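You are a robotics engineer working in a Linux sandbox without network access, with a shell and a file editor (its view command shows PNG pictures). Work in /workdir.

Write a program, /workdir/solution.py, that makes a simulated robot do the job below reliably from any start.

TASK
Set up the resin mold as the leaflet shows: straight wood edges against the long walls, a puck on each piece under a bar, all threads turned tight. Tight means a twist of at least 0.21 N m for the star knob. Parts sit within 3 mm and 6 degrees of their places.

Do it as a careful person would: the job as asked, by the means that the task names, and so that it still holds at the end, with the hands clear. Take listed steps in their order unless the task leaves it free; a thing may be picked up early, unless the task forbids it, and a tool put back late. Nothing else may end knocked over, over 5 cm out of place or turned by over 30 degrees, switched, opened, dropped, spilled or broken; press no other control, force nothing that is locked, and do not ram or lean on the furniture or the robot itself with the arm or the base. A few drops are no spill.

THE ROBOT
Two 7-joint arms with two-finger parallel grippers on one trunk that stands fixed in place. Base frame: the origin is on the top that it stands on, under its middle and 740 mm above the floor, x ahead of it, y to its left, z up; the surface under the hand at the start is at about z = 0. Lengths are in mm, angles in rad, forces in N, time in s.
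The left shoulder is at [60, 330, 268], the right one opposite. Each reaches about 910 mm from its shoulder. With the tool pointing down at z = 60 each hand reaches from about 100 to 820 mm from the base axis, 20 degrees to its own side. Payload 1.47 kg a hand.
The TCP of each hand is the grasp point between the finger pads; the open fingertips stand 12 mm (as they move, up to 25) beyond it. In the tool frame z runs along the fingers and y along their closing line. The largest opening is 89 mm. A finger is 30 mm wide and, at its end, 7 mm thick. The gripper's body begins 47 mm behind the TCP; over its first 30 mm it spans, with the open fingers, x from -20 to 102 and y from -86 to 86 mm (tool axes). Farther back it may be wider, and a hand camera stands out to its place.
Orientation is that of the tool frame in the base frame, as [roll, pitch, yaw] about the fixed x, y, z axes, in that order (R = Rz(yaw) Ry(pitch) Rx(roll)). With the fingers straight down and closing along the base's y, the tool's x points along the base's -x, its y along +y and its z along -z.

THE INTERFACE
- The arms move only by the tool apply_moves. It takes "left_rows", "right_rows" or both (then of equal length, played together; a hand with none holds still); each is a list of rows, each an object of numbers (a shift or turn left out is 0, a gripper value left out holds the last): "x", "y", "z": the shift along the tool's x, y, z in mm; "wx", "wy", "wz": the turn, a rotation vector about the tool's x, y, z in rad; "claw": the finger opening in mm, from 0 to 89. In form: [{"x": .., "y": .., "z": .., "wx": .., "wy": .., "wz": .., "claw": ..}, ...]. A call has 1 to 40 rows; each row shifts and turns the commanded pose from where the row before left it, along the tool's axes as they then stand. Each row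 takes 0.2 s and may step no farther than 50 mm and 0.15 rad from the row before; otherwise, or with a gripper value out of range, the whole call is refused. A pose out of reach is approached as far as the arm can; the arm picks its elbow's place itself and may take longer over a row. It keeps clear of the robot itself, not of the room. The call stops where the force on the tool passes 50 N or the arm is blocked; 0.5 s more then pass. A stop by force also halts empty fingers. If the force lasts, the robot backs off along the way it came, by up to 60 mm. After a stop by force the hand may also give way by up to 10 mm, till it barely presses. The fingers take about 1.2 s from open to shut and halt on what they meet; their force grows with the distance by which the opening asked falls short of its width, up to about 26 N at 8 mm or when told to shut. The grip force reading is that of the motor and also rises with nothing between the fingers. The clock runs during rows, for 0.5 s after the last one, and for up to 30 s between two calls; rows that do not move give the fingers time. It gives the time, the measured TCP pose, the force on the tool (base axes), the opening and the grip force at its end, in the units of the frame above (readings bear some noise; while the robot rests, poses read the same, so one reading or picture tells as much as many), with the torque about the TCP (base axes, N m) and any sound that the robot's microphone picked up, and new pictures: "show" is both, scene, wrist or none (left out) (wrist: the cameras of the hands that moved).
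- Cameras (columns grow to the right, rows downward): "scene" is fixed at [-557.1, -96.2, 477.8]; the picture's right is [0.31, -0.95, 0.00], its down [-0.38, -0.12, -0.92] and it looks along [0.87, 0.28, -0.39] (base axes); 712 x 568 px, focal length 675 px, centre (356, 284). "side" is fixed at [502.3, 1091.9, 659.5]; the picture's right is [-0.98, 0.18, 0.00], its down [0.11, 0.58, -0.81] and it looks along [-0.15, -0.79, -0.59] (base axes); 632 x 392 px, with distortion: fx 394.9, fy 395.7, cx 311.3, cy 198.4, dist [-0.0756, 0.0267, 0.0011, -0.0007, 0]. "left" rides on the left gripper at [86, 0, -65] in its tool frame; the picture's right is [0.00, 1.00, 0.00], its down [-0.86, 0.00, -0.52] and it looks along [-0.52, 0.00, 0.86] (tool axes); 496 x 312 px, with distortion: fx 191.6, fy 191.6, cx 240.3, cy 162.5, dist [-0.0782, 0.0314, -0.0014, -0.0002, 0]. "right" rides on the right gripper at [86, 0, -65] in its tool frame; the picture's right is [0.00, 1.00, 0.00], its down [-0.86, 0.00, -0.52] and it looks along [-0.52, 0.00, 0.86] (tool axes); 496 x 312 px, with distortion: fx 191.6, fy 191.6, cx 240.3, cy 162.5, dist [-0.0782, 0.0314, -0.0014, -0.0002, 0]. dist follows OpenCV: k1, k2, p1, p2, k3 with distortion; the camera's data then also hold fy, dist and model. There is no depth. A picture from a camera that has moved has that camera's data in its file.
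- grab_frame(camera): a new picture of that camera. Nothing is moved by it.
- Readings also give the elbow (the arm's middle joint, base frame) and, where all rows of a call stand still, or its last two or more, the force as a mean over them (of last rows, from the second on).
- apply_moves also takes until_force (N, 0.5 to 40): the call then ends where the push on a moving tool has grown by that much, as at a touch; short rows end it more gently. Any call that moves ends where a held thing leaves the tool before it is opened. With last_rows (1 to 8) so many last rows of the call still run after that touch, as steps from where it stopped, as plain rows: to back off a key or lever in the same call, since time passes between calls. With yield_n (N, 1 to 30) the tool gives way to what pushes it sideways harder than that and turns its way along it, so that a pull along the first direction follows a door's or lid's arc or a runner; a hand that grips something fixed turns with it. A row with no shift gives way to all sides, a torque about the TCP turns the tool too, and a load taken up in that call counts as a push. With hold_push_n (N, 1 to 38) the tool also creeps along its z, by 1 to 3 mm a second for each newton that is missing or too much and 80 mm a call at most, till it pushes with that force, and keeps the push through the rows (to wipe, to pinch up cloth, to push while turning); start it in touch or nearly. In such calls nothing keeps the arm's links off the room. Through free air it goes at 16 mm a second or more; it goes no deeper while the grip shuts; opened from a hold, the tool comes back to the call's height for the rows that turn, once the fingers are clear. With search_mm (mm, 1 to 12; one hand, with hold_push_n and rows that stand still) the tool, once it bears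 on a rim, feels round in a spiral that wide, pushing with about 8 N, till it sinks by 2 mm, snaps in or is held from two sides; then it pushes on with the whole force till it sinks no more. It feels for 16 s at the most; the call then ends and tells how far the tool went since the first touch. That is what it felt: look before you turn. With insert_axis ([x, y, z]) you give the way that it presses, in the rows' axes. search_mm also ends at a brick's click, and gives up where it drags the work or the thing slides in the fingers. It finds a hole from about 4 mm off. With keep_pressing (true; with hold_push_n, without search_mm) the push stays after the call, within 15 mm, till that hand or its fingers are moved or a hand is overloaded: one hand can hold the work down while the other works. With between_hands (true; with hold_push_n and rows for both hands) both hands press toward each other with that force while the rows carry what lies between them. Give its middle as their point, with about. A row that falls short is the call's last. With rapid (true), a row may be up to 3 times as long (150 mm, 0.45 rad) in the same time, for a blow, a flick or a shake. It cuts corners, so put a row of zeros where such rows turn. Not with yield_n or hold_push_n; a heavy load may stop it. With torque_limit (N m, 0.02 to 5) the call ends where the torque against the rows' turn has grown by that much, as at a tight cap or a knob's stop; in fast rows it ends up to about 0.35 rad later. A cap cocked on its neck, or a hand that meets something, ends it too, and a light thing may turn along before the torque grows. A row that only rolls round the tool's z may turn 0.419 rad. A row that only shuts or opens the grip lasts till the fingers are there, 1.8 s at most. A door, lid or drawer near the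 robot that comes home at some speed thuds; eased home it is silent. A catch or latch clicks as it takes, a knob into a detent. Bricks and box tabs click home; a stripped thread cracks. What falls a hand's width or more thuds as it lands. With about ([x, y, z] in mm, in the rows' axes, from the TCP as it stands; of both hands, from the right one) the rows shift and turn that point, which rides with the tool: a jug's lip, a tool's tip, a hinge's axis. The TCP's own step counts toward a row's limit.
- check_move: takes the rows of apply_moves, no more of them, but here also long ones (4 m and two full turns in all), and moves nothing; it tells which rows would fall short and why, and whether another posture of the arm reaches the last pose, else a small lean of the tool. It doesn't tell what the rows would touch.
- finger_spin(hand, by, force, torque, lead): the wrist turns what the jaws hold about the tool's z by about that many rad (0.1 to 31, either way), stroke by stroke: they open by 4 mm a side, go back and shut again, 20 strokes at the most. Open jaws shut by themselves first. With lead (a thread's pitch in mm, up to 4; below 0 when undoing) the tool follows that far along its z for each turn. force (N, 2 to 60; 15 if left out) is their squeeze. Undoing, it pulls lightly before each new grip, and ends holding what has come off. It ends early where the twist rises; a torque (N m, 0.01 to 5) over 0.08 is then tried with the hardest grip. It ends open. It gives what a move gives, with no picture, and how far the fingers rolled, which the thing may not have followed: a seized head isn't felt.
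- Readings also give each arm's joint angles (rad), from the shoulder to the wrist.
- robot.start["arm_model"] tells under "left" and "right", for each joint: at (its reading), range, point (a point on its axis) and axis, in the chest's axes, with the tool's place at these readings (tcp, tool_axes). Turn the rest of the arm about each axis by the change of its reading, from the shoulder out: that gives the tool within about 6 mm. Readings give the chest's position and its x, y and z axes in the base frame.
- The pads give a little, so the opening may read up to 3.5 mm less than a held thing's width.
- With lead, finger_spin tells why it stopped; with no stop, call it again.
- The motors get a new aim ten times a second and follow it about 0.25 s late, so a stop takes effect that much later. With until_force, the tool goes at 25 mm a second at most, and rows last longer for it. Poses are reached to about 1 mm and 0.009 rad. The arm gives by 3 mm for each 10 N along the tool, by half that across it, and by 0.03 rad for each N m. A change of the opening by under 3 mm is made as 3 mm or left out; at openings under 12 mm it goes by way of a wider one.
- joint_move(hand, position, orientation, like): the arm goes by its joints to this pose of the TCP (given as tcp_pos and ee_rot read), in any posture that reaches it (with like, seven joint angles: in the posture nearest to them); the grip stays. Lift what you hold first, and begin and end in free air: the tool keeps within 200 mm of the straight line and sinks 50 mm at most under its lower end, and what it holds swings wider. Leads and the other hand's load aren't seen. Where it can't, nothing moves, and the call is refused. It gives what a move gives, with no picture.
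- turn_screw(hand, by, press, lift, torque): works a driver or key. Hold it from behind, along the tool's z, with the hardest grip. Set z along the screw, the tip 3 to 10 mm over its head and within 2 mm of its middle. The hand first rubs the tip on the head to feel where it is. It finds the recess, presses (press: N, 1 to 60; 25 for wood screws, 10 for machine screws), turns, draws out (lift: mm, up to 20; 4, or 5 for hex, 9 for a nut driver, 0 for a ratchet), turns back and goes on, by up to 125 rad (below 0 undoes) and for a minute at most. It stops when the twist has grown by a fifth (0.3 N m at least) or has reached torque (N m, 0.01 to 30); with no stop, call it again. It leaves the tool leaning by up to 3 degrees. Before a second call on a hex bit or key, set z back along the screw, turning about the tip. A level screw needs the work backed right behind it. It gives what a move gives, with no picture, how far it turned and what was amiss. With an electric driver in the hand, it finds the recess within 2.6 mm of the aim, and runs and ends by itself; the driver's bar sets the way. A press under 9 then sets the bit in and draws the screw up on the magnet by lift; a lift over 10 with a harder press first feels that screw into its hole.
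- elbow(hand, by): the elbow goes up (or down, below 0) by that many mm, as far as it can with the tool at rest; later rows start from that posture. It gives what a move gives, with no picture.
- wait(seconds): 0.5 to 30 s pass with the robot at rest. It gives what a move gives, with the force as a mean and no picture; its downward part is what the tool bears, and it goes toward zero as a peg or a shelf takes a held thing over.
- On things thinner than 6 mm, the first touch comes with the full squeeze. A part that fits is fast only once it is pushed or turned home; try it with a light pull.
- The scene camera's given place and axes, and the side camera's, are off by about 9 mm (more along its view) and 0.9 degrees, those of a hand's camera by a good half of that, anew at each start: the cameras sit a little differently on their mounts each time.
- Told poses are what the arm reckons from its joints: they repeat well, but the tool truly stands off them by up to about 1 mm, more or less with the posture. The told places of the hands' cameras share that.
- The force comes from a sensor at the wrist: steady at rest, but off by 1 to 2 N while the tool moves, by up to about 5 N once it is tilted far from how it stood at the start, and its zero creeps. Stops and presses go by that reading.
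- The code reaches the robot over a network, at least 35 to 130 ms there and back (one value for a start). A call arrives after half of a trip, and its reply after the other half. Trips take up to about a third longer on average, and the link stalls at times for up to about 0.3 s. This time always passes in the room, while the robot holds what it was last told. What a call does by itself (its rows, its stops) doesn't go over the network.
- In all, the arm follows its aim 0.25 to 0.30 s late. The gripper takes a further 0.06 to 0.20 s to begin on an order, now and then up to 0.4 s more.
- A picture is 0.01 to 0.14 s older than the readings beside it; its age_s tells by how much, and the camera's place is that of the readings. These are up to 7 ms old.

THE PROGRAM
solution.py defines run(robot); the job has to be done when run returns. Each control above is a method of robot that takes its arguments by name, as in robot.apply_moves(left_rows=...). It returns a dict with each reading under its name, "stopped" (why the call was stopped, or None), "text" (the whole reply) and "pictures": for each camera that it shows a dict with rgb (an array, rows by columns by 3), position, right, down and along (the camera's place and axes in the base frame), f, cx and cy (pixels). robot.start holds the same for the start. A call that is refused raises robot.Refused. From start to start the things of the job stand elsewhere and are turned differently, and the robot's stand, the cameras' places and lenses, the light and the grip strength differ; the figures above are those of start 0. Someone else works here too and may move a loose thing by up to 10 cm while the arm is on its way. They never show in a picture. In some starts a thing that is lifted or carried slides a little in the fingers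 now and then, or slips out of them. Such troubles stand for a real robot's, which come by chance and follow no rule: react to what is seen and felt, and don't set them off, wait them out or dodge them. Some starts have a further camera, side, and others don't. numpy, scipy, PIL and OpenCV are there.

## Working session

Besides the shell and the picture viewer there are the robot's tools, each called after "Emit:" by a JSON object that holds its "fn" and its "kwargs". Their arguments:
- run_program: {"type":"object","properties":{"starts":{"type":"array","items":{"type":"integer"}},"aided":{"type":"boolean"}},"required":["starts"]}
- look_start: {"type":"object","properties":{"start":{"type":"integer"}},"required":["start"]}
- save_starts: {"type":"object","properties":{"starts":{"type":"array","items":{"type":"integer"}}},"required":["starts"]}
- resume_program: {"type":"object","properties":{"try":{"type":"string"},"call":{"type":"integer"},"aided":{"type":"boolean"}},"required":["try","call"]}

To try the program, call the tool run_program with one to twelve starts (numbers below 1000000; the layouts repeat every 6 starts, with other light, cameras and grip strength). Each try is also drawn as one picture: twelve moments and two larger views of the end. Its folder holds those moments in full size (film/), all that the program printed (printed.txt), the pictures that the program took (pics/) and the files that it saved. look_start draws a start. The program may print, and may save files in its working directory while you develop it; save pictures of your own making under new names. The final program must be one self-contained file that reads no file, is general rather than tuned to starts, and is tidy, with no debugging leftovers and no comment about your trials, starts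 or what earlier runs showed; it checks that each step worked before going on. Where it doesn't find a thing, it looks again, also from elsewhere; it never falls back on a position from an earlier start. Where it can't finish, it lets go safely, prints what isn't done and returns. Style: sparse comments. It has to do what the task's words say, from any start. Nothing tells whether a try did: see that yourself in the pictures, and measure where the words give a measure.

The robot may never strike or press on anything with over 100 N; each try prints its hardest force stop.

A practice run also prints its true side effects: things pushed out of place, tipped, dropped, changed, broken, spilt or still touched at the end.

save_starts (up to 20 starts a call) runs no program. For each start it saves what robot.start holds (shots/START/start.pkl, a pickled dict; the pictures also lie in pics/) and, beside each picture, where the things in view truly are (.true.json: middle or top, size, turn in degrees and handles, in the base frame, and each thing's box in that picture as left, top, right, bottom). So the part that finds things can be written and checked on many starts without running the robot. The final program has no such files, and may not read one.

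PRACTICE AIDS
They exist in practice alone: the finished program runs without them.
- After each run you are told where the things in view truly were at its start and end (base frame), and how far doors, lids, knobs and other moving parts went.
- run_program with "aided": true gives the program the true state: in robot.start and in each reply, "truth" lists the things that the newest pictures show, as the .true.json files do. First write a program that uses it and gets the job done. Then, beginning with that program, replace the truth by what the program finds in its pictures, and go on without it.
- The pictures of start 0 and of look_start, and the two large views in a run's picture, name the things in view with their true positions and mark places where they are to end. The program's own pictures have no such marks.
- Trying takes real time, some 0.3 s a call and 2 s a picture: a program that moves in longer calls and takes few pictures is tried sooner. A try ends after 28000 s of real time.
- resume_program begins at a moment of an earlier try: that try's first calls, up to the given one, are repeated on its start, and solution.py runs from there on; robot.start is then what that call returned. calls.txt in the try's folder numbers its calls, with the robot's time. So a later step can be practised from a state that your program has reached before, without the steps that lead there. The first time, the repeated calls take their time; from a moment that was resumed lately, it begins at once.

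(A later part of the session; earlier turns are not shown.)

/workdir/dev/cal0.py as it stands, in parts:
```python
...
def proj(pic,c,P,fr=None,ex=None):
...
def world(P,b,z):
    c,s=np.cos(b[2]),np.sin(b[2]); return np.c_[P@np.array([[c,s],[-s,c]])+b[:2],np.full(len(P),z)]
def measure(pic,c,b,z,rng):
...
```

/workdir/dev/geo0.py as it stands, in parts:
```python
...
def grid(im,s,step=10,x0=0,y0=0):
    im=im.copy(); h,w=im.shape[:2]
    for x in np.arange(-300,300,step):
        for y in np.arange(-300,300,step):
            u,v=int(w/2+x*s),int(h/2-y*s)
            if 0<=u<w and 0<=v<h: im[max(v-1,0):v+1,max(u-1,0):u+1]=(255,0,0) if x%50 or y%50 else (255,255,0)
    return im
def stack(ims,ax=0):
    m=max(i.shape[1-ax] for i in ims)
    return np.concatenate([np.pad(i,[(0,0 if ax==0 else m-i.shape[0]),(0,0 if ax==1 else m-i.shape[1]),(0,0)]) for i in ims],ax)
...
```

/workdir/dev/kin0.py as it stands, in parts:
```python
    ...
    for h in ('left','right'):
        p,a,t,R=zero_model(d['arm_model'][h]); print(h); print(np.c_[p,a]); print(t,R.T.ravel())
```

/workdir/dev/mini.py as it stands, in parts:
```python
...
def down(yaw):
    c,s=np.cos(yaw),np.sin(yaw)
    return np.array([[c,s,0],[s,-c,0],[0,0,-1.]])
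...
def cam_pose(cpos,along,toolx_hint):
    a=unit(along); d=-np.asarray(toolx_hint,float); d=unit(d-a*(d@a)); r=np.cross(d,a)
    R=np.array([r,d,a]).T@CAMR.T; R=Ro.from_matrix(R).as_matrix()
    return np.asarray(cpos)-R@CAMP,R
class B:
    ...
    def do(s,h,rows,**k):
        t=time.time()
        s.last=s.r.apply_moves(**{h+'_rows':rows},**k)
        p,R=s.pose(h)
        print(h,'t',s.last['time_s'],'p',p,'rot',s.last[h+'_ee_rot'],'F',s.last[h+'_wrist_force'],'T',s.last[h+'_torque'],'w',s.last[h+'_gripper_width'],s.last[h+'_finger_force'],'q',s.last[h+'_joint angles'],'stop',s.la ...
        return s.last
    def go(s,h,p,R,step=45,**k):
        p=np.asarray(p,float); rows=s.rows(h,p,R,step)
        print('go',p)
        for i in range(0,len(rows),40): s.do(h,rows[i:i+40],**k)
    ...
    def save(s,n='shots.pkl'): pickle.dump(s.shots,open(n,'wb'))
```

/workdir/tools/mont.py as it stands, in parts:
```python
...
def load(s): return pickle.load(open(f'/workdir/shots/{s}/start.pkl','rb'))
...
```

View /workdir/view/a.png

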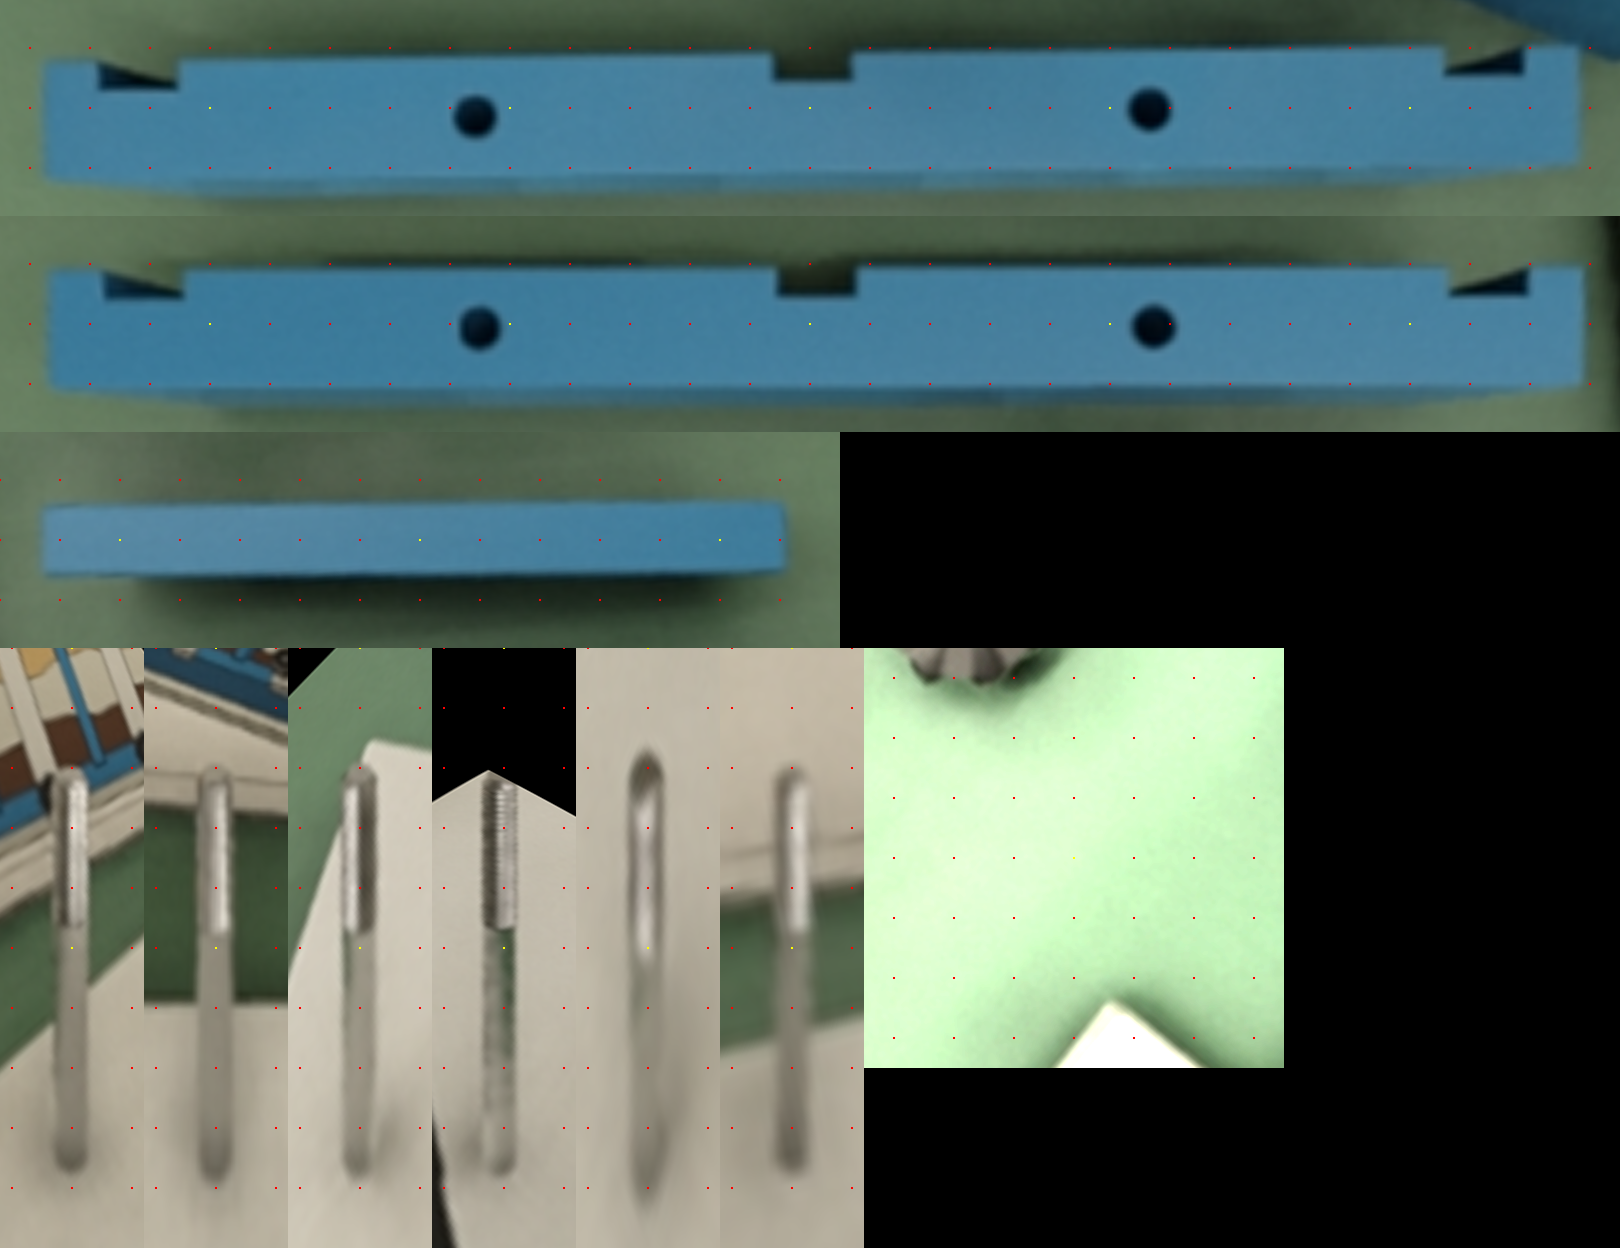

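```bash
cd /workdir
cat > dev/kin.py <<'E'
import numpy as np
from scipy.spatial.transform import Rotation as Rot

UPPER = np.array([52.5, 0, 293.0])
FORE = np.array([-77.5, 0, 342.5])
HAND = np.array([-76.0, 0, 246.8])
FLIP = np.diag([-1.0, -1.0, 1.0])


def rz(a):
    c, s, o = np.cos(a), np.sin(a), np.zeros_like(a, float)
    return np.stack([c, -s, o, s, c, o, o, o, o + 1], -1).reshape(np.shape(a) + (3, 3))


def ry(a):
    c, s, o = np.cos(a), np.sin(a), np.zeros_like(a, float)
    return np.stack([c, o, s, o, o + 1, o, -s, o, c], -1).reshape(np.shape(a) + (3, 3))


def norm(v):
    return np.linalg.norm(v, axis=-1)


def unit(v):
    v = np.asarray(v, float)
    return v / np.maximum(norm(v), 1e-9)[..., None]


class Chain:
    def __init__(self, start, hand):
        model = start["arm_model"][hand]
        self.shoulder = np.add(model["point"][0], start["chest position"])
        self.range = np.array(model["range"])
        up = np.sign(model["axis"][0][2])
        self.sign = np.array([up, 1, up, 1, up, 1, up])

    def frames(self, q):
        q = np.asarray(q) * self.sign
        R, axes = np.eye(3), []
        for j in range(7):
            R = R @ (ry if j % 2 else rz)(q[..., j])
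            axes.append(R)
        elbow = self.shoulder + axes[2] @ UPPER
        wrist = elbow + axes[3] @ FORE
        return axes, elbow, wrist, wrist + axes[5] @ HAND, R @ FLIP

    def pose(self, q):
        return self.frames(q)[3:]

    def postures(self, p, R, margin=0.15, count=244):
        """All postures for a tool pose, sampled over the last joint."""
        q7 = np.linspace(-3.0, 3.0, count)
        R6 = R @ FLIP @ rz(-q7)
        reach = p - R6 @ HAND - self.shoulder
        l1, l2 = norm(UPPER), norm(FORE)
        bend = (norm(reach) ** 2 - l1 ** 2 - l2 ** 2) / (2 * l1 * l2)
        keep = abs(bend) < 1
        q7, R6, u = q7[keep], R6[keep], unit(reach[keep])
        q4 = np.arccos(bend[keep]) + np.arctan2(UPPER[0], UPPER[2]) - np.arctan2(FORE[0], FORE[2])
        w = unit(UPPER + ry(q4) @ FORE)
        fore = ry(q4)[..., 2]
        along = (fore * w).sum(-1)
        across = fore - along[:, None] * w
        lean = (R6[..., 1] * u).sum(-1)
        e1 = R6[..., 1] - lean[:, None] * u
        cos = -along * lean / np.maximum(norm(across) * norm(e1), 1e-9)
        e1, across = unit(e1), unit(across)
        out = []
        for side in (1, -1):
            n = cos[:, None] * e1 + side * np.sqrt(np.clip(1 - cos ** 2, 0, 1))[:, None] * np.cross(u, e1)
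            R3 = np.stack([u, n, np.cross(u, n)], -1) @ np.stack([w, across, np.cross(w, across)], -2)
            M = np.swapaxes(R3 @ ry(q4), -1, -2) @ R6
            q5, q6 = np.arctan2(-M[:, 0, 1], M[:, 1, 1]), np.arctan2(-M[:, 2, 0], M[:, 2, 2])
            for s in (1, -1):
                q1 = np.arctan2(s * R3[:, 1, 2], s * R3[:, 0, 2])
                q2 = s * np.arccos(np.clip(R3[:, 2, 2], -1, 1))
                q3 = np.arctan2(s * R3[:, 2, 1], -s * R3[:, 2, 0])
                out.append((np.stack([q1, q2, q3, q4, q5, q6, q7], -1) * self.sign)[abs(cos) <= 1])
        q = np.concatenate(out)
        return q[self.slack(q) > margin]

    def slack(self, q):
        return np.minimum(q - self.range[:, 0], self.range[:, 1] - q).min(-1)

    def jacobian(self, q):
        axes, elbow, wrist, p, R = self.frames(q)
        at = [self.shoulder] * 3 + [elbow, wrist, wrist, p]
        cols = []
        for j in range(7):
            a = axes[j][..., 1 if j % 2 else 2] * self.sign[j]
            cols.append(np.concatenate([np.cross(a, p - at[j]) / 300, a], -1))
        return np.stack(cols, -1), p, R

    def follow(self, q, p, R, steps=3):
        for _ in range(steps):
            J, p0, R0 = self.jacobian(q)
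            e = np.concatenate([(p - p0) / 300, Rot.from_matrix(R @ np.swapaxes(R0, -1, -2)).as_rotvec()], -1)
            Jt = np.swapaxes(J, -1, -2)
            q = q + (Jt @ np.linalg.solve(J @ Jt + 1e-4 * np.eye(6), e[..., None]))[..., 0]
        return q
E
cat > dev/t_kin.py <<'E'
from kin import *
import pickle,time
np.set_printoptions(precision=3, suppress=True, linewidth=160)
d=pickle.load(open('/workdir/shots/0/start.pkl','rb'))
C={h:Chain(d,h) for h in ('left','right')}
for h,c in C.items():
    q=np.array(d[h+'_joint angles']); p,R=c.pose(q); print(p,d[h+'_tcp_pos'],c.frames(q)[1],d[h+'_elbow'])
    t=time.time(); Q=c.postures(p,R); print(len(Q),time.time()-t); pp,RR=c.pose(Q); print(abs(pp-p).max(),abs(RR-R).max(),Q[norm(Q-q).argmin()],q)
S=pickle.load(open('/workdir/runs/004_start0/shots.pkl','rb'))
prev=d
for h,r,l in S:
    c=C[h]; q=np.array(prev[h+'_joint angles']); q1=np.array(l[h+'_joint angles']); p0,R0=c.pose(q); p1,R1=c.pose(q1)
    rv=Rot.from_matrix(R0.T@R1).as_rotvec()
    for t in np.linspace(0,1,30): q=c.follow(q,p0+t*(p1-p0),R0@Rot.from_rotvec(rv*t).as_matrix())
    print(h,q1,q-q1); prev=l
E
cd dev; python3 t_kin.py
```

```text
[390.554 507.713 313.529] [390.9, 507.8, 313.7] [ 26.584 284.214 560.347] [26.9, 284.1, 559.9]
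214 0.0008993148803710938
3.979039320256561e-13 1.7030647725402304e-15 [-0.73  -0.36   0.199  2.147  0.07   1.349  2.58 ] [-0.745 -0.361  0.211  2.147  0.075  1.349  2.576]
[461.48   39.773 346.747] [460.8, 40.1, 346.6] [ 154.053 -250.667  539.081] [154.0, -251.1, 538.9]
121 0.0005183219909667969
1.2505552149377763e-12 1.865911938847553e-15 [ 0.683  0.249  0.075  1.389 -0.019  1.504 -2.383] [ 0.654  0.25   0.11   1.389 -0.028  1.504 -2.377]
left [-0.642 -1.126  0.81   2.571  0.714  1.545  2.901] [ 0.281  0.209 -0.146  0.03  -0.19  -0.175  0.208]
left [-1.393 -0.719  1.45   2.124  0.663  1.595  2.869] [ 0.032  0.149  0.028  0.014 -0.101 -0.081  0.096]
left [-0.759 -0.866  1.007  2.625  0.752  1.201  2.173] [-0.01  -0.011  0.006 -0.001  0.01   0.009 -0.008]
left [-0.717 -0.691  0.85   2.564  0.555  1.138  1.494] [ 0.001  0.    -0.001  0.    -0.001 -0.     0.   ]
left [-0.674 -0.412  0.803  2.389  0.335  1.066  0.805] [ 0.004  0.001 -0.003  0.    -0.002 -0.001  0.002]
left [-0.473 -0.82   1.129  2.613  0.349  0.904  1.206] [-0.007 -0.01   0.006 -0.001  0.013  0.004 -0.011]
left [-1.414 -0.892  1.587  2.018  0.595  1.59   2.316] [ 0.     0.008  0.003  0.001 -0.005 -0.004  0.005]
left [-1.201 -1.061  1.225  2.356  0.955  1.628  3.025] [ 0.002  0.004  0.     0.    -0.002 -0.004  0.002]
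left [-1.604 -2.016  0.812  2.337  1.363  2.508  3.056] [ 0.542  0.803  0.304  0.071 -0.351 -0.826  0.305]
left [-1.892 -2.018  0.801  2.258  1.447  2.712  3.061] [ 0.126  0.132  0.111  0.009 -0.063 -0.16   0.037]
left [-1.471 -2.014  1.009  2.395  1.602  2.325  2.615] [-0.197 -0.224 -0.181  0.009  0.161  0.256  0.035]
left [-1.471 -2.014  1.009  2.395  1.602  2.325  2.615] [0. 0. 0. 0. 0. 0. 0.]
left [-1.471 -2.014  1.009  2.395  1.602  2.325  2.615] [0. 0. 0. 0. 0. 0. 0.]
left [-1.454 -1.695  1.304  2.403  1.7    1.796  1.805] [-0.144 -0.398 -0.154  0.021  0.238  0.376  0.086]
left [-2.436 -1.489  1.239  1.517  1.115  1.958  1.644] [-0.002 -0.005 -0.005 -0.001  0.005  0.005 -0.002]
left [-2.529 -1.607  1.372  1.539  1.246  1.848  1.747] [ 0.     0.002  0.002  0.    -0.002 -0.001  0.   ]
left [-2.334 -1.63   1.363  1.532  1.262  1.791  1.564] [-0. -0. -0. -0.  0.  0. -0.]
left [-2.302 -1.435  1.424  2.025  1.606  1.735  1.182] [ 0.     0.002  0.001 -0.    -0.002 -0.002 -0.   ]
left [-2.159 -1.621  1.358  1.478  1.271  1.808  1.614] [-0.001 -0.005 -0.005 -0.     0.005  0.004 -0.001]
left [-1.525 -1.696  1.183  2.41   0.963  1.929  1.518] [-0.027 -0.059 -0.018 -0.006  0.022  0.05  -0.03 ]
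left [-1.745 -1.662  1.475  2.26   1.21   1.703  1.55 ] [-0.008 -0.068 -0.025 -0.004  0.035  0.06  -0.018]
left [-1.749 -1.452  1.403  2.735  1.672  1.665  1.124] [-0. -0. -0.  0.  0.  0.  0.]
right [ 0.958  0.042  0.007  2.15   0.066  1.312 -2.986] [-0.019  0.     0.019  0.    -0.001 -0.     0.001]
right [ 0.867  0.164 -0.052  2.344  0.342  0.929 -2.576] [ 0.021  0.    -0.021 -0.     0.004  0.001 -0.003]
right [ 0.942  0.248  0.066  2.194  0.154  1.045 -2.824] [ 0.017 -0.    -0.017 -0.     0.005  0.001 -0.004]
right [ 0.942  0.248  0.066  2.192  0.154  1.045 -2.824] [-0.  0.  0.  0. -0. -0.  0.]
right [-0.972  0.157  1.696  2.532 -0.204  1.007 -3.033] [ 1.767 -0.178 -1.761  0.004  0.172 -0.017 -0.144]
```

```bash
cd /workdir
cat > dev/mini2.py <<'E'
import sys; sys.path.insert(0,'/workdir/dev')
from mini import *
from kin import Chain,norm,Rot,rz,ry
class B2(B):
    def __init__(s,robot):
        super().__init__(robot); s.C={h:Chain(robot.start,h) for h in ('left','right')} if 'arm_model' in robot.start else {h:Chain(pickle.load(open('/workdir/shots/0/start.pkl','rb')),h) for h in ('left','right')}
    def q(s,h): return np.array(s.last[h+'_joint angles'])
    def jgo(s,h,p,R,force=False):
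        p=np.asarray(p,float); c=s.C[h]; q=s.q(h); p0,R0=s.pose(h); rv=Ro.from_matrix(R0.T@R).as_rotvec(); ok=not force
        for t in np.linspace(0,1,30):
            q=c.follow(q,p0+t*(p-p0),R0@Ro.from_rotvec(rv*t).as_matrix())
            if c.slack(q)<.25 or c.frames(q)[1][2]<430: ok=False
        if ok: s.go(h,p,R); return True
        Q=c.postures(p,R)
        if not len(Q): print('NO POSTURE',p); return False
        cost=-c.frames(Q)[1][:,2]/30+norm(Q-s.q(h))*.5+3*(c.slack(Q)<.3)
        q=Q[cost.argmin()]; t=time.time()
        try: s.last=s.r.joint_move(hand=h,position=p.tolist(),orientation=Ro.from_matrix(R).as_euler('xyz').tolist(),like=q.tolist())
        except s.r.Refused as e: print('REFUSED',p,e); return False
        print('joint_move',p,q,'->',s.pose(h)[0],s.q(h),'t',s.last['time_s'],s.last['stopped'],'real %.1f'%(time.time()-t)); return True
    def view(s,h,pt,yaw,dist,tilt,tag=''):
        yaw,tilt=np.radians([yaw,tilt])
        x=np.array([np.cos(yaw),np.sin(yaw),0]); a=-x*np.sin(tilt)+np.array([0,0,-np.cos(tilt)])
        p,R=cam_pose(np.array(pt,float)-a*dist,a,x)
        if s.jgo(h,p,R): s.snap(h,tag)
    def snap(s,h,tag=''):
        s.do(h,[{},{}]); r=s.r.grab_frame(camera=h); s.shots.append((h,r,s.last,tag))
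E
cat > solution.py <<'E'
import sys; sys.path.insert(0,'/workdir/dev')
from mini2 import *
def run(robot):
    b=B2(robot); r=np.radians
    b.jgo('right',[250,-200,380],down(r(120)))
    c=np.array([388,201,12.])
    for yaw,d,t in [(141,250,31),(60,300,31),(30,260,5),(141,240,5),(-100,280,25),(-129,260,5)]:
        b.view('left',c,yaw,d,t,'cal')
    # small steps
    b.jgo('left',[380,200,170],down(r(100))); b.snap('left','step')
    for dx in (0,0,.3,.3,.3,-.3,-.3,-.3,1,-1,5,-5):
        b.do('left',[dict(x=dx,wz=dx*.002)]); b.snap('left','step')
    BL,BR,TR,TL=map(np.array,([607.6,223,8],[305.6,-74.8,8],[392.3,-173.4,270],[707.4,115,270]))
    u=unit(BR-BL); v=unit((TL+TR)-(BL+BR)); n=unit(np.cross(u,v))
    b.jgo('left',[430,150,230],down(r(135)))
    for fv,fu in [(.5,.38),(.5,.62),(.22,.75),(.22,.25)]:
        for k in range(3):
            cc=BL+u*(424*fu+k*3.3)+v*(297*fv+k*1.3)
            a=unit(-n+np.array([0,0,-.15 if fv>.3 else -.45]))
            p,R=cam_pose(cc-a*135,a,[0,0,-1]); b.go('left',p,R); b.snap('left','leaf')
    b.jgo('left',[400,200,250],down(r(135)))
    b.view('left',[357,372,15],100,125,10,'knob'); b.view('left',[357,372,15],60,125,55,'knob'); b.view('left',[357,372,25],20,125,60,'knob')
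    b.jgo('left',[400,400,300],down(r(60))); b.jgo('left',[400,500,350],down(r(20)))
    for yaw,d,t in [(141,250,31),(60,300,31),(30,260,5),(141,240,5),(190,280,25),(-129,260,15)]:
        b.view('right',c,yaw,d,t,'cal')
    b.view('right',[250,80,100],100,200,20,'x')
    b.view('right',[186,60,24],40,130,5,'wood'); b.view('right',[186,60,24],60,170,0,'wood'); b.view('right',[160,0,24],30,200,20,'wood');  b.view('right',[150,200,24],10,230,20,'wood')
    b.view('right',[255,-25,10],40,170,10,'bar')
    b.view('right',[0,0,60],0,300,55,'pole'); b.view('right',[0,0,60],-45,280,50,'pole'); b.view('right',[0,0,60],40,300,50,'pole'); b.view('right',[0,0,250],0,330,80,'pole')
    b.jgo('right',[300,0,300],down(r(60)))
    # look at the left gripper
    b.jgo('left',[370,330,200],down(r(90)))
    b.view('right',[370,330,240],-90,230,75,'grip')
    for w in (89,60,41,25,12,0):
        b.do('left',[dict(claw=w)]); b.snap('right','grip%d'%w)
    b.jgo('left',[370,330,200],down(r(0)))
    for w in (0,41,89):
        b.do('left',[dict(claw=w)]); b.snap('right','grips%d'%w)
    b.save()
E
```

```text
(no output)
```

Emit:
{"fn": "run_program", "kwargs": {"starts": [0]}}

```text
start 0: the program ran to its end; ended at 197 s after 188 calls; force stops 0; side effects: none; picture: runs/005_start0/film.png
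truly, at the start (base frame, mm): mold base middle [388.0, 201.0, 40.0], turned -129.0 degrees; long wall middle [524.0, 534.0, 20.0], turned -112.0 degrees; long wall middle [573.0, 453.0, 20.0], turned -135.0 degrees; cross wall middle [576.0, 360.0, 20.0], turned -60.0 degrees; cross wall middle [615.0, 318.0, 20.0], turned -57.0 degrees; cross wall middle [772.0, 396.0, 20.0], turned -14.0 degrees; walnut piece middle [139.0, 281.0, 12.0], turned -133.0 degrees; red puck middle [289.0, -127.0, 8.0], turned -123.0 degrees; walnut piece middle [80.0, 147.0, 12.0], turned -121.0 degrees; red puck middle [46.0, -141.0, 8.0], turned -111.0 degrees; maple piece middle [186.0, 60.0, 12.0], turned -142.0 degrees; red puck middle [228.0, -180.0, 8.0], turned -120.0 degrees; maple piece middle [89.0, -43.0, 12.0], turned -138.0 degrees; red puck middle [306.0, -202.0, 8.0], turned -142.0 degrees; clamp bar middle [237.0, -8.0, 5.0], turned -51.0 degrees; clamp bar middle [273.0, -42.0, 5.0], turned -45.0 degrees
truly, at the end (base frame, mm): mold base middle [388.0, 201.0, 40.0], turned -129.0 degrees; long wall middle [524.0, 534.0, 20.0], turned -112.0 degrees; long wall middle [573.0, 453.0, 20.0], turned -135.0 degrees; cross wall middle [576.0, 360.0, 20.0], turned -60.0 degrees; cross wall middle [615.0, 318.0, 20.0], turned -57.0 degrees; cross wall middle [772.0, 396.0, 20.0], turned -14.0 degrees; walnut piece middle [139.0, 281.0, 12.0], turned -133.0 degrees; red puck middle [289.0, -127.0, 8.0], turned -123.0 degrees; walnut piece middle [80.0, 147.0, 12.0], turned -121.0 degrees; red puck middle [46.0, -141.0, 8.0], turned -111.0 degrees; maple piece middle [124.0, 81.0, 12.0], turned -143.0 degrees; red puck middle [228.0, -180.0, 8.0], turned -120.0 degrees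; maple piece middle [89.0, -43.0, 12.0], turned -138.0 degrees; red puck middle [306.0, -202.0, 8.0], turned -142.0 degrees; clamp bar middle [237.0, -8.0, 5.0], turned -51.0 degrees; clamp bar middle [273.0, -42.0, 5.0], turned -45.0 degrees
 q [1.499, 0.134, -0.56, 1.909, 0.887, 0.635, 1.93] stop None real 0.6
left t 180.2 p [370.1 330.2 199.8] rot [-3.136, 0.0, 1.571] F [-0.2, 0.0, 0.1] T [-0.02, -0.03, 0.0] w 24.9 0.0 q [0.222, -0.536, -0.206, 2.608, -0.119, 1.068, 1.674] stop None real 0.7
right t 181.2 p [370.6 214.8 313.1] rot [3.138, 0.766, -1.574] F [0.0, 0.0, -0.8] T [0.05, 0.02, 0.05] w 88.7 0.0 q [1.499, 0.134, -0.56, 1.909, 0.887, 0.635, 1.93] stop None real 0.7
left t 182.5 p [370.1 330.2 199.8] rot [-3.136, 0.0, 1.571] F [-0.3, 0.3, 0.2] T [-0.06, -0.04, 0.0] w 12.0 0.1 q [0.222, -0.536, -0.206, 2.608, -0.119, 1.068, 1.674] stop None real 0.7
right t 183.6 p [370.6 214.8 313.1] rot [3.138, 0.766, -1.574] F [0.2, 0.1, -0.8] T [0.04, 0.04, 0.08] w 88.7 0.0 q [1.499, 0.134, -0.56, 1.909, 0.887, 0.635, 1.93] stop None real 0.6
left t 184.7 p [370.1 330.2 199.7] rot [-3.136, 0.0, 1.571] F [-0.1, 0.2, 0.2] T [-0.03, -0.01, 0.0] w 0.0 21.3 q [0.222, -0.536, -0.206, 2.608, -0.119, 1.066, 1.674] stop None real 0.6
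right t 185.7 p [370.6 214.8 313.1] rot [3.138, 0.766, -1.574] F [-0.1, 0.1, -0.7] T [0.03, 0.01, 0.05] w 88.7 0.0 q [1.499, 0.134, -0.56, 1.909, 0.887, 0.635, 1.932] stop None real 0.6
go [370. 330. 200.]
left t 188.9 p [370.  329.8 200.2] rot [-3.138, 0.0, -0.002] F [-0.1, -0.2, 0.1] T [0.02, -0.02, 0.0] w 0.0 21.5 q [0.553, -0.604, -0.499, 2.602, -0.314, 1.105, 0.276] stop None real 1.8
left t 189.7 p [370.  330.1 200.1] rot [-3.138, 0.0, 0.002] F [-0.1, 0.0, 0.0] T [-0.01, -0.01, 0.0] w 0.0 21.0 q [0.553, -0.602, -0.499, 2.602, -0.314, 1.105, 0.278] stop None real 0.5
right t 190.8 p [370.6 214.8 313.1] rot [3.138, 0.766, -1.574] F [0.0, 0.1, -0.9] T [0.05, 0.02, 0.06] w 88.7 0.1 q [1.499, 0.134, -0.56, 1.909, 0.887, 0.635, 1.932] stop None real 0.7
left t 192.7 p [370.  330.1 200.1] rot [-3.138, 0.0, 0.002] F [-0.1, 0.1, 0.2] T [-0.03, -0.01, 0.0] w 40.9 0.1 q [0.553, -0.602, -0.499, 2.602, -0.314, 1.105, 0.278] stop None real 1.0
right t 193.7 p [370.6 214.8 313.1] rot [3.138, 0.766, -1.574] F [0.2, 0.0, -0.7] T [0.04, 0.04, 0.08] w 88.7 0.1 q [1.499, 0.134, -0.56, 1.909, 0.887, 0.635, 1.932] stop None real 0.8
left t 195.5 p [370.  330.1 200. ] rot [-3.138, 0.0, 0.002] F [0.0, 0.0, -0.1] T [0.0, -0.01, 0.0] w 88.3 0.1 q [0.553, -0.602, -0.499, 2.602, -0.314, 1.105, 0.278] stop None real 1.0
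right t 196.5 p [370.6 214.8 313.1] rot [3.138, 0.766, -1.574] F [0.4, 0.2, -0.8] T [0.03, 0.06, 0.1] w 88.7 0.0 q [1.499, 0.134, -0.56, 1.909, 0.887, 0.635, 1.932] stop None real 0.6
```

```bash
cd /workdir; grep -E "joint_move|REFUSED|NO POST" runs/005_start0/printed.txt | cut -c1-220; python3 - <<'E'
import pickle,cv2,numpy as np
S=pickle.load(open('/workdir/runs/005_start0/shots.pkl','rb'))
print([(i,s[3]) for i,s in enumerate(S) if s[3] not in('step','leaf','cal')])
sel=[i for i,s in enumerate(S) if s[3] not in('step','leaf','cal','x')]
ims=[]
for i in sel:
    im=S[i][1]['pictures'][S[i][0]]['rgb'].copy(); cv2.putText(im,f'{i} {S[i][3]}',(4,14),0,.5,(255,255,0),1); ims.append(im)
while len(ims)%4: ims.append(ims[0]*0)
cv2.imwrite('/workdir/view/a.png',np.vstack([np.hstack(ims[i:i+4]) for i in range(0,len(ims),4)])[...,::-1])
np.set_printoptions(precision=3, suppress=True, linewidth=160)
from scipy.spatial.transform import Rotation as Ro
p0=None
for s in S:
    if s[3]=='step':
        pic=s[1]['pictures']['left']; R=np.array([pic['right'],pic['down'],pic['along']]).T
        a=np.arctan2(.517,.856); CR=np.array([[0,1,0],[-np.cos(a),0,-np.sin(a)],[-np.sin(a),0,np.cos(a)]]).T
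        Rt=R@CR.T; p=pic['position']-Rt@[86,0,-65]
        if p0 is None: p0,R0=p,Rt; print(p)
        print(R0.T@(p-p0),Ro.from_matrix(R0.T@Rt).as_rotvec()*1000, R0.T@(s[2]['left_tcp_pos']-p0))
E
```

```text
joint_move [409.5  183.59 154.85] [-1.65 -0.3   2.03  2.06  0.12  1.38  2.75] -> [409.3 183.5 154.8] [-1.6  -0.34  1.97  2.06  0.15  1.39  2.73] t 15.3 None real 1.6
joint_move [381.09 161.84 191.95] [-2.29  0.37  2.74  2.5  -0.05  0.95 -1.25] -> [381.1 162.  191.7] [-2.15  0.4   2.6   2.5  -0.12  0.96 -1.19] t 21.7 None real 2.9
joint_move [380. 200. 170.] [-2.32  0.38  2.72  2.56 -0.19  0.94  2.28] -> [379.9 200.3 169.9] [-2.29  0.39  2.69  2.56 -0.2   0.94  2.29] t 31.5 None real 3.1
joint_move [430. 150. 230.] [-0.31 -0.26  0.71  2.24  0.19  1.11  2.65] -> [430.1 149.9 230.1] [-0.3  -0.26  0.7   2.24  0.18  1.11  2.65] t 59.5 None real 1.9
joint_move [400. 200. 250.] [ 0.47 -0.37 -0.09  2.35 -0.04  1.17  2.75] -> [399.4 200.7 250. ] [ 0.46 -0.38 -0.09  2.35 -0.03  1.16  2.75] t 88.0 None real 1.0
joint_move [422.33 260.46 203.95] [ 1.    0.96  0.06  0.67 -0.05  1.51 -0.01] -> [422.2 260.7 203.4] [ 0.96  0.96  0.15  0.67 -0.12  1.51  0.01] t 109.0 None real 1.2
joint_move [365.55 188.04 174.78] [ 1.11  0.27 -0.02  1.99 -0.47  0.53  0.93] -> [365.  188.  175.2] [ 1.11  0.27 -0.03  1.99 -0.47  0.53  0.93] t 112.5 None real 1.3
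joint_move [386.28 198.87 176.81] [ 0.67  1.12  1.04  0.71 -0.78  1.87 -2.75] -> [386. 199. 177.] [ 0.67  1.1   0.99  0.73 -0.73  1.84 -2.76] t 123.3 None real 0.9
joint_move [250.6   76.62 207.56] [ 0.65 -0.16  0.42  2.31  0.25  0.85 -0.83] -> [250.9  76.9 207.9] [ 0.64 -0.16  0.43  2.31  0.26  0.84 -0.83] t 127.5 None real 1.6
joint_move [165.99  25.35  93.9 ] [ 0.17 -0.32  0.92  2.85 -1.26 -0.22  1.4 ] -> [166.1  25.3  93.8] [ 0.24 -0.31  0.86  2.88 -1.16 -0.2   1.3 ] t 134.3 None real 1.3
joint_move [234.11 -42.53  85.79] [ 2.68  0.35 -1.79  2.54 -2.43 -0.39  2.75] -> [233.8 -42.9  85.7] [ 2.68  0.39 -1.81  2.57 -2.31 -0.41  2.63] t 144.7 None real 1.9
joint_move [140.8    0.   207.43] [ 1.61 -0.32 -0.48  2.41  0.26  1.2   1.05] -> [140.8  -0.  207.7] [ 1.54 -0.31 -0.41  2.41  0.27  1.2   1.03] t 149.5 None real 2.2
[(31, 'knob'), (32, 'knob'), (33, 'knob'), (40, 'x'), (41, 'wood'), (42, 'wood'), (43, 'wood'), (44, 'wood'), (45, 'bar'), (46, 'pole'), (47, 'pole'), (48, 'pole'), (49, 'pole'), (50, 'grip'), (51, 'grip89'), (52, 'grip60'), (53, 'grip41'), (54, 'grip25'), (55, 'grip12'), (56, 'grip0'), (57, 'grips0'), (58, 'grips41'), (59, 'grips89')]
[379.608 200.404 169.981]
[0. 0. 0.] [-0.  0.  0.] [-0.251  0.252  0.081]
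[-0.001  0.004  0.1  ] [ 0.075  0.004 -0.042] [-0.153  0.269  0.081]
[-0.001  0.004 -0.   ] [ 0.025  0.004 -0.042] [-0.153  0.269  0.081]
[-0.001  0.004 -0.   ] [ 0.025  0.004 -0.042] [-0.153  0.269  0.081]
[-0.001  0.004  0.1  ] [ 0.075  0.004 -0.042] [-0.153  0.269  0.081]
[ 0.944 -0.113  0.31 ] [-0.066  0.057 -0.156] [0.652 0.31  0.081]
[ 0.1   -0.063  0.178] [-0.11  -0.304 -0.065] [-0.286  0.449  0.18 ]
[ 0.099 -0.053  0.178] [-0.203 -0.312 -0.14 ] [-0.286  0.449  0.08 ]
[ 0.1   -0.063  0.178] [-0.11  -0.304 -0.065] [-0.286  0.449  0.18 ]
[ 0.926 -0.1    0.082] [-0.207 -0.209 -0.163] [0.751 0.327 0.081]
[0.104 0.042 0.41 ] [ 0.077  0.074 -0.313] [-0.385  0.432  0.18 ]
[4.821 0.079 0.301] [ 0.091 -0.06   8.925] [4.365 0.559 0.181]
[-0.047 -0.379  0.283] [ 0.334 -0.228 -0.539] [-0.53   0.102  0.281]
```

View /workdir/view/a.png

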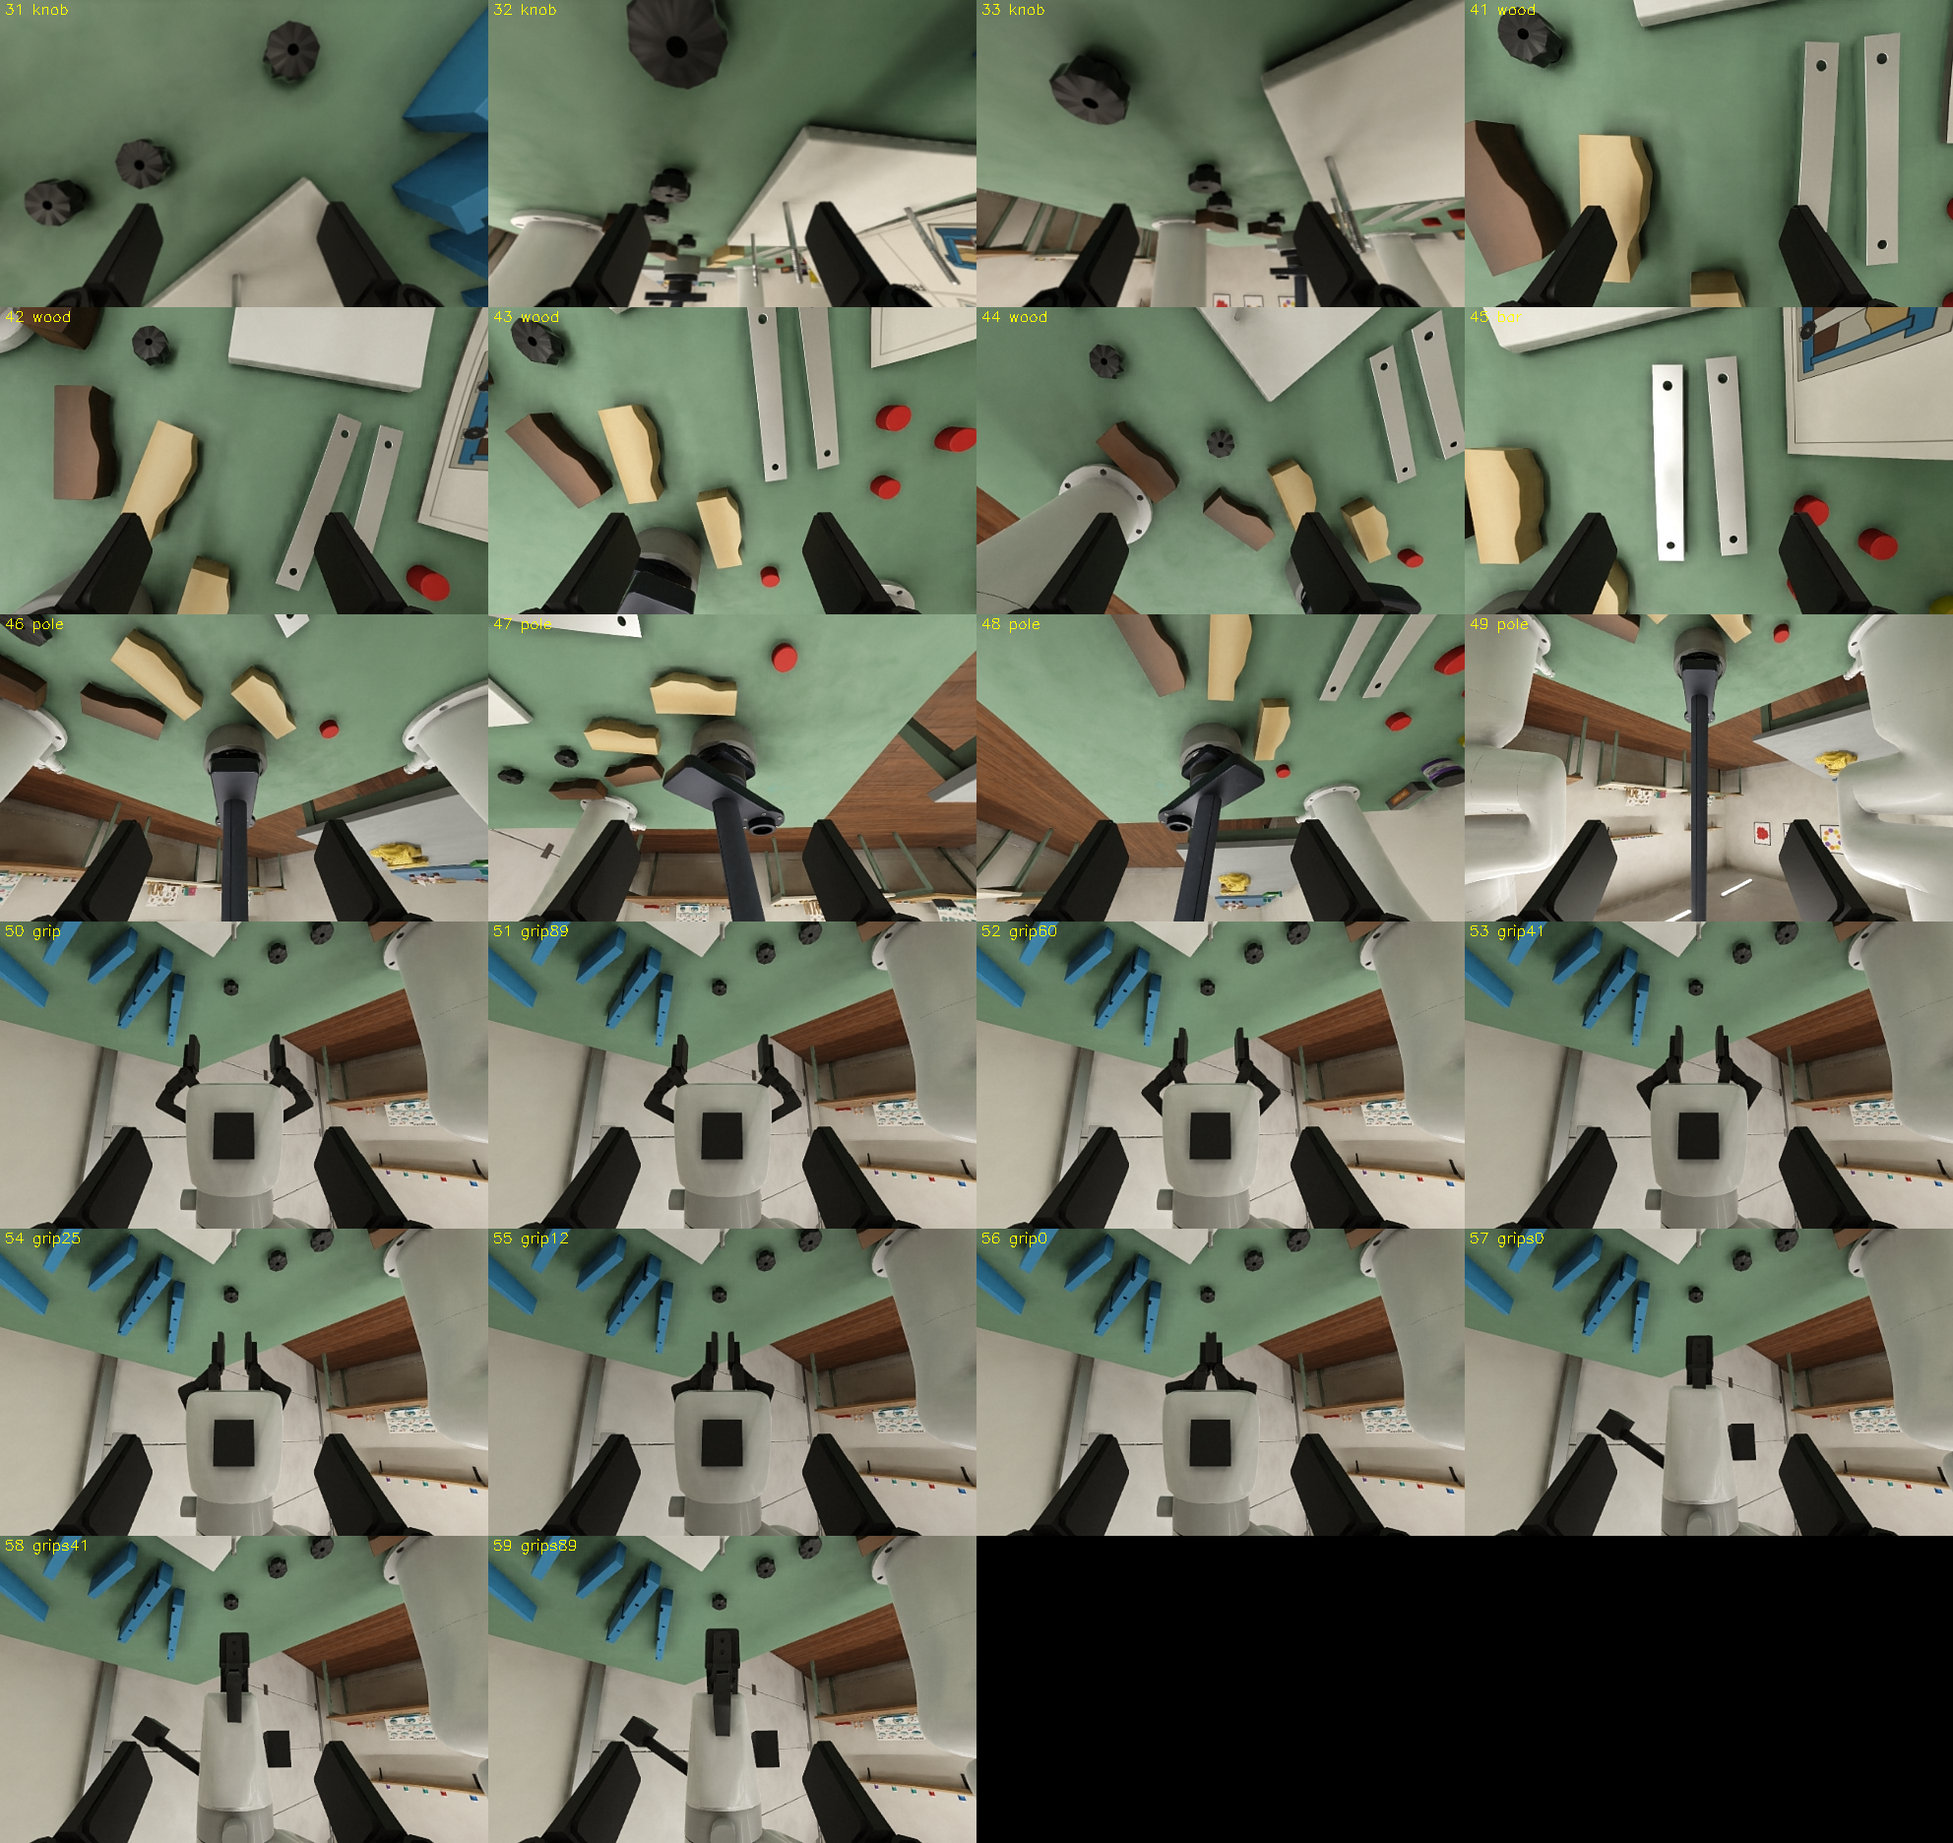

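```bash
cd /workdir
cat > dev/geo1.py <<'E'
from geo0 import *
S=pickle.load(open('/workdir/runs/005_start0/shots.pkl','rb')); pics=[s[1]['pictures'][s[0]] for s in S]
CAL={}
for h in ('left','right'):
    ps=[p for p,s in zip(pics,S) if s[0]==h and s[3]=='cal']
    x=np.r_[388,201,np.radians(-129),14,np.zeros(11)]
    for rng in (12,6,3,2):
        M=[measure(p,x[4:],x[:3],x[3],rng) for p in ps]
        def res(v):
            y=np.r_[v,np.zeros(5)]
            return np.concatenate([((proj(p,y[4:],world(m[:,:2],y[:3],y[3]))-m[:,2:4])*m[:,4:]).sum(1) for p,m in zip(ps,M)])
        r=least_squares(res,x[:10],loss='cauchy',f_scale=max(.3,rng/6),x_scale='jac'); x[:10]=r.x
    CAL[h]=x
    if __name__=='__main__': print(h,x[:10],np.degrees(x[2]),1.48*np.median(abs(r.fun)),np.sqrt(np.diag(np.linalg.inv(r.jac.T@r.jac)))*.12)
def plane(i,o,ex,ey,w,h,s,gain=1):
    xs=np.arange(-w,w,1/s)+.5/s; ys=np.arange(h,-h,-1/s)-.5/s; X,Y=np.meshgrid(xs,ys)
    P=np.array(o)+X.ravel()[:,None]*np.array(ex)+Y.ravel()[:,None]*np.array(ey)
    u=proj(pics[i],CAL[S[i][0]][4:],P).astype(np.float32).reshape(*X.shape,2)
    im=cv2.remap(pics[i]['rgb'],u[...,0],u[...,1],cv2.INTER_CUBIC)
    return (255*(im/255.)**(1/gain)).astype(np.uint8)
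if __name__=='__main__':
    A=[grid(plane(i,[370,330-15,250],[1,0,0],[0,0,1],100,100,3.2,1.6),3.2) for i in (51,53,56)]
    B=[grid(plane(i,[370,330,250],[1,0,0],[0,0,1],110,100,3.2,1.6),3.2) for i in (57,)]
    B+=[grid(plane(49,[0,0,100],[0,1,0],[0,0,1],80,100,3.2,1.6),3.2),grid(plane(47,[0,0,100],[.707,.707,0],[0,0,1],110,100,3.2,1.6),3.2)]
    cv2.imwrite('/workdir/view/a.png',stack([stack(A,1),stack(B,1)])[...,::-1])
    r=np.radians
    def top(i,p,a,z,w,h,s,g=1): return grid(plane(i,[*p,z],[np.cos(r(a)),np.sin(r(a)),0],[-np.sin(r(a)),np.cos(r(a)),0],w,h,s,g),s)
    A=[top(43,[124,81],-143,24,55,28,8),top(42,[80,147],-121,24,55,28,8,1.5)]
    B=[top(43,[89,-43],-138,24,55,28,8),top(44,[139,281],-133,24,55,28,8,1.5)]
    C=[top(45,[237,-8],39,10,95,18,8)]
    cv2.imwrite('/workdir/view/b.png',stack([stack(A,1),stack(B,1)]+C)[...,::-1])
E
cd dev; python3 geo1.py
```

```text
left [387.553 201.35   -2.241  13.573  -1.769   1.348   9.036   0.006   0.005   0.004] -128.39333347066594 0.18574226245692388 [0.013 0.013 0.001 0.072 0.133 0.086 0.074 0.    0.    0.001]
right [388.284 201.978  -2.235  14.006   1.267   1.559  13.906   0.005   0.007  -0.007] -128.05866972235862 0.12036214337404937 [0.015 0.012 0.001 0.08  0.117 0.075 0.083 0.    0.    0.001]
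```

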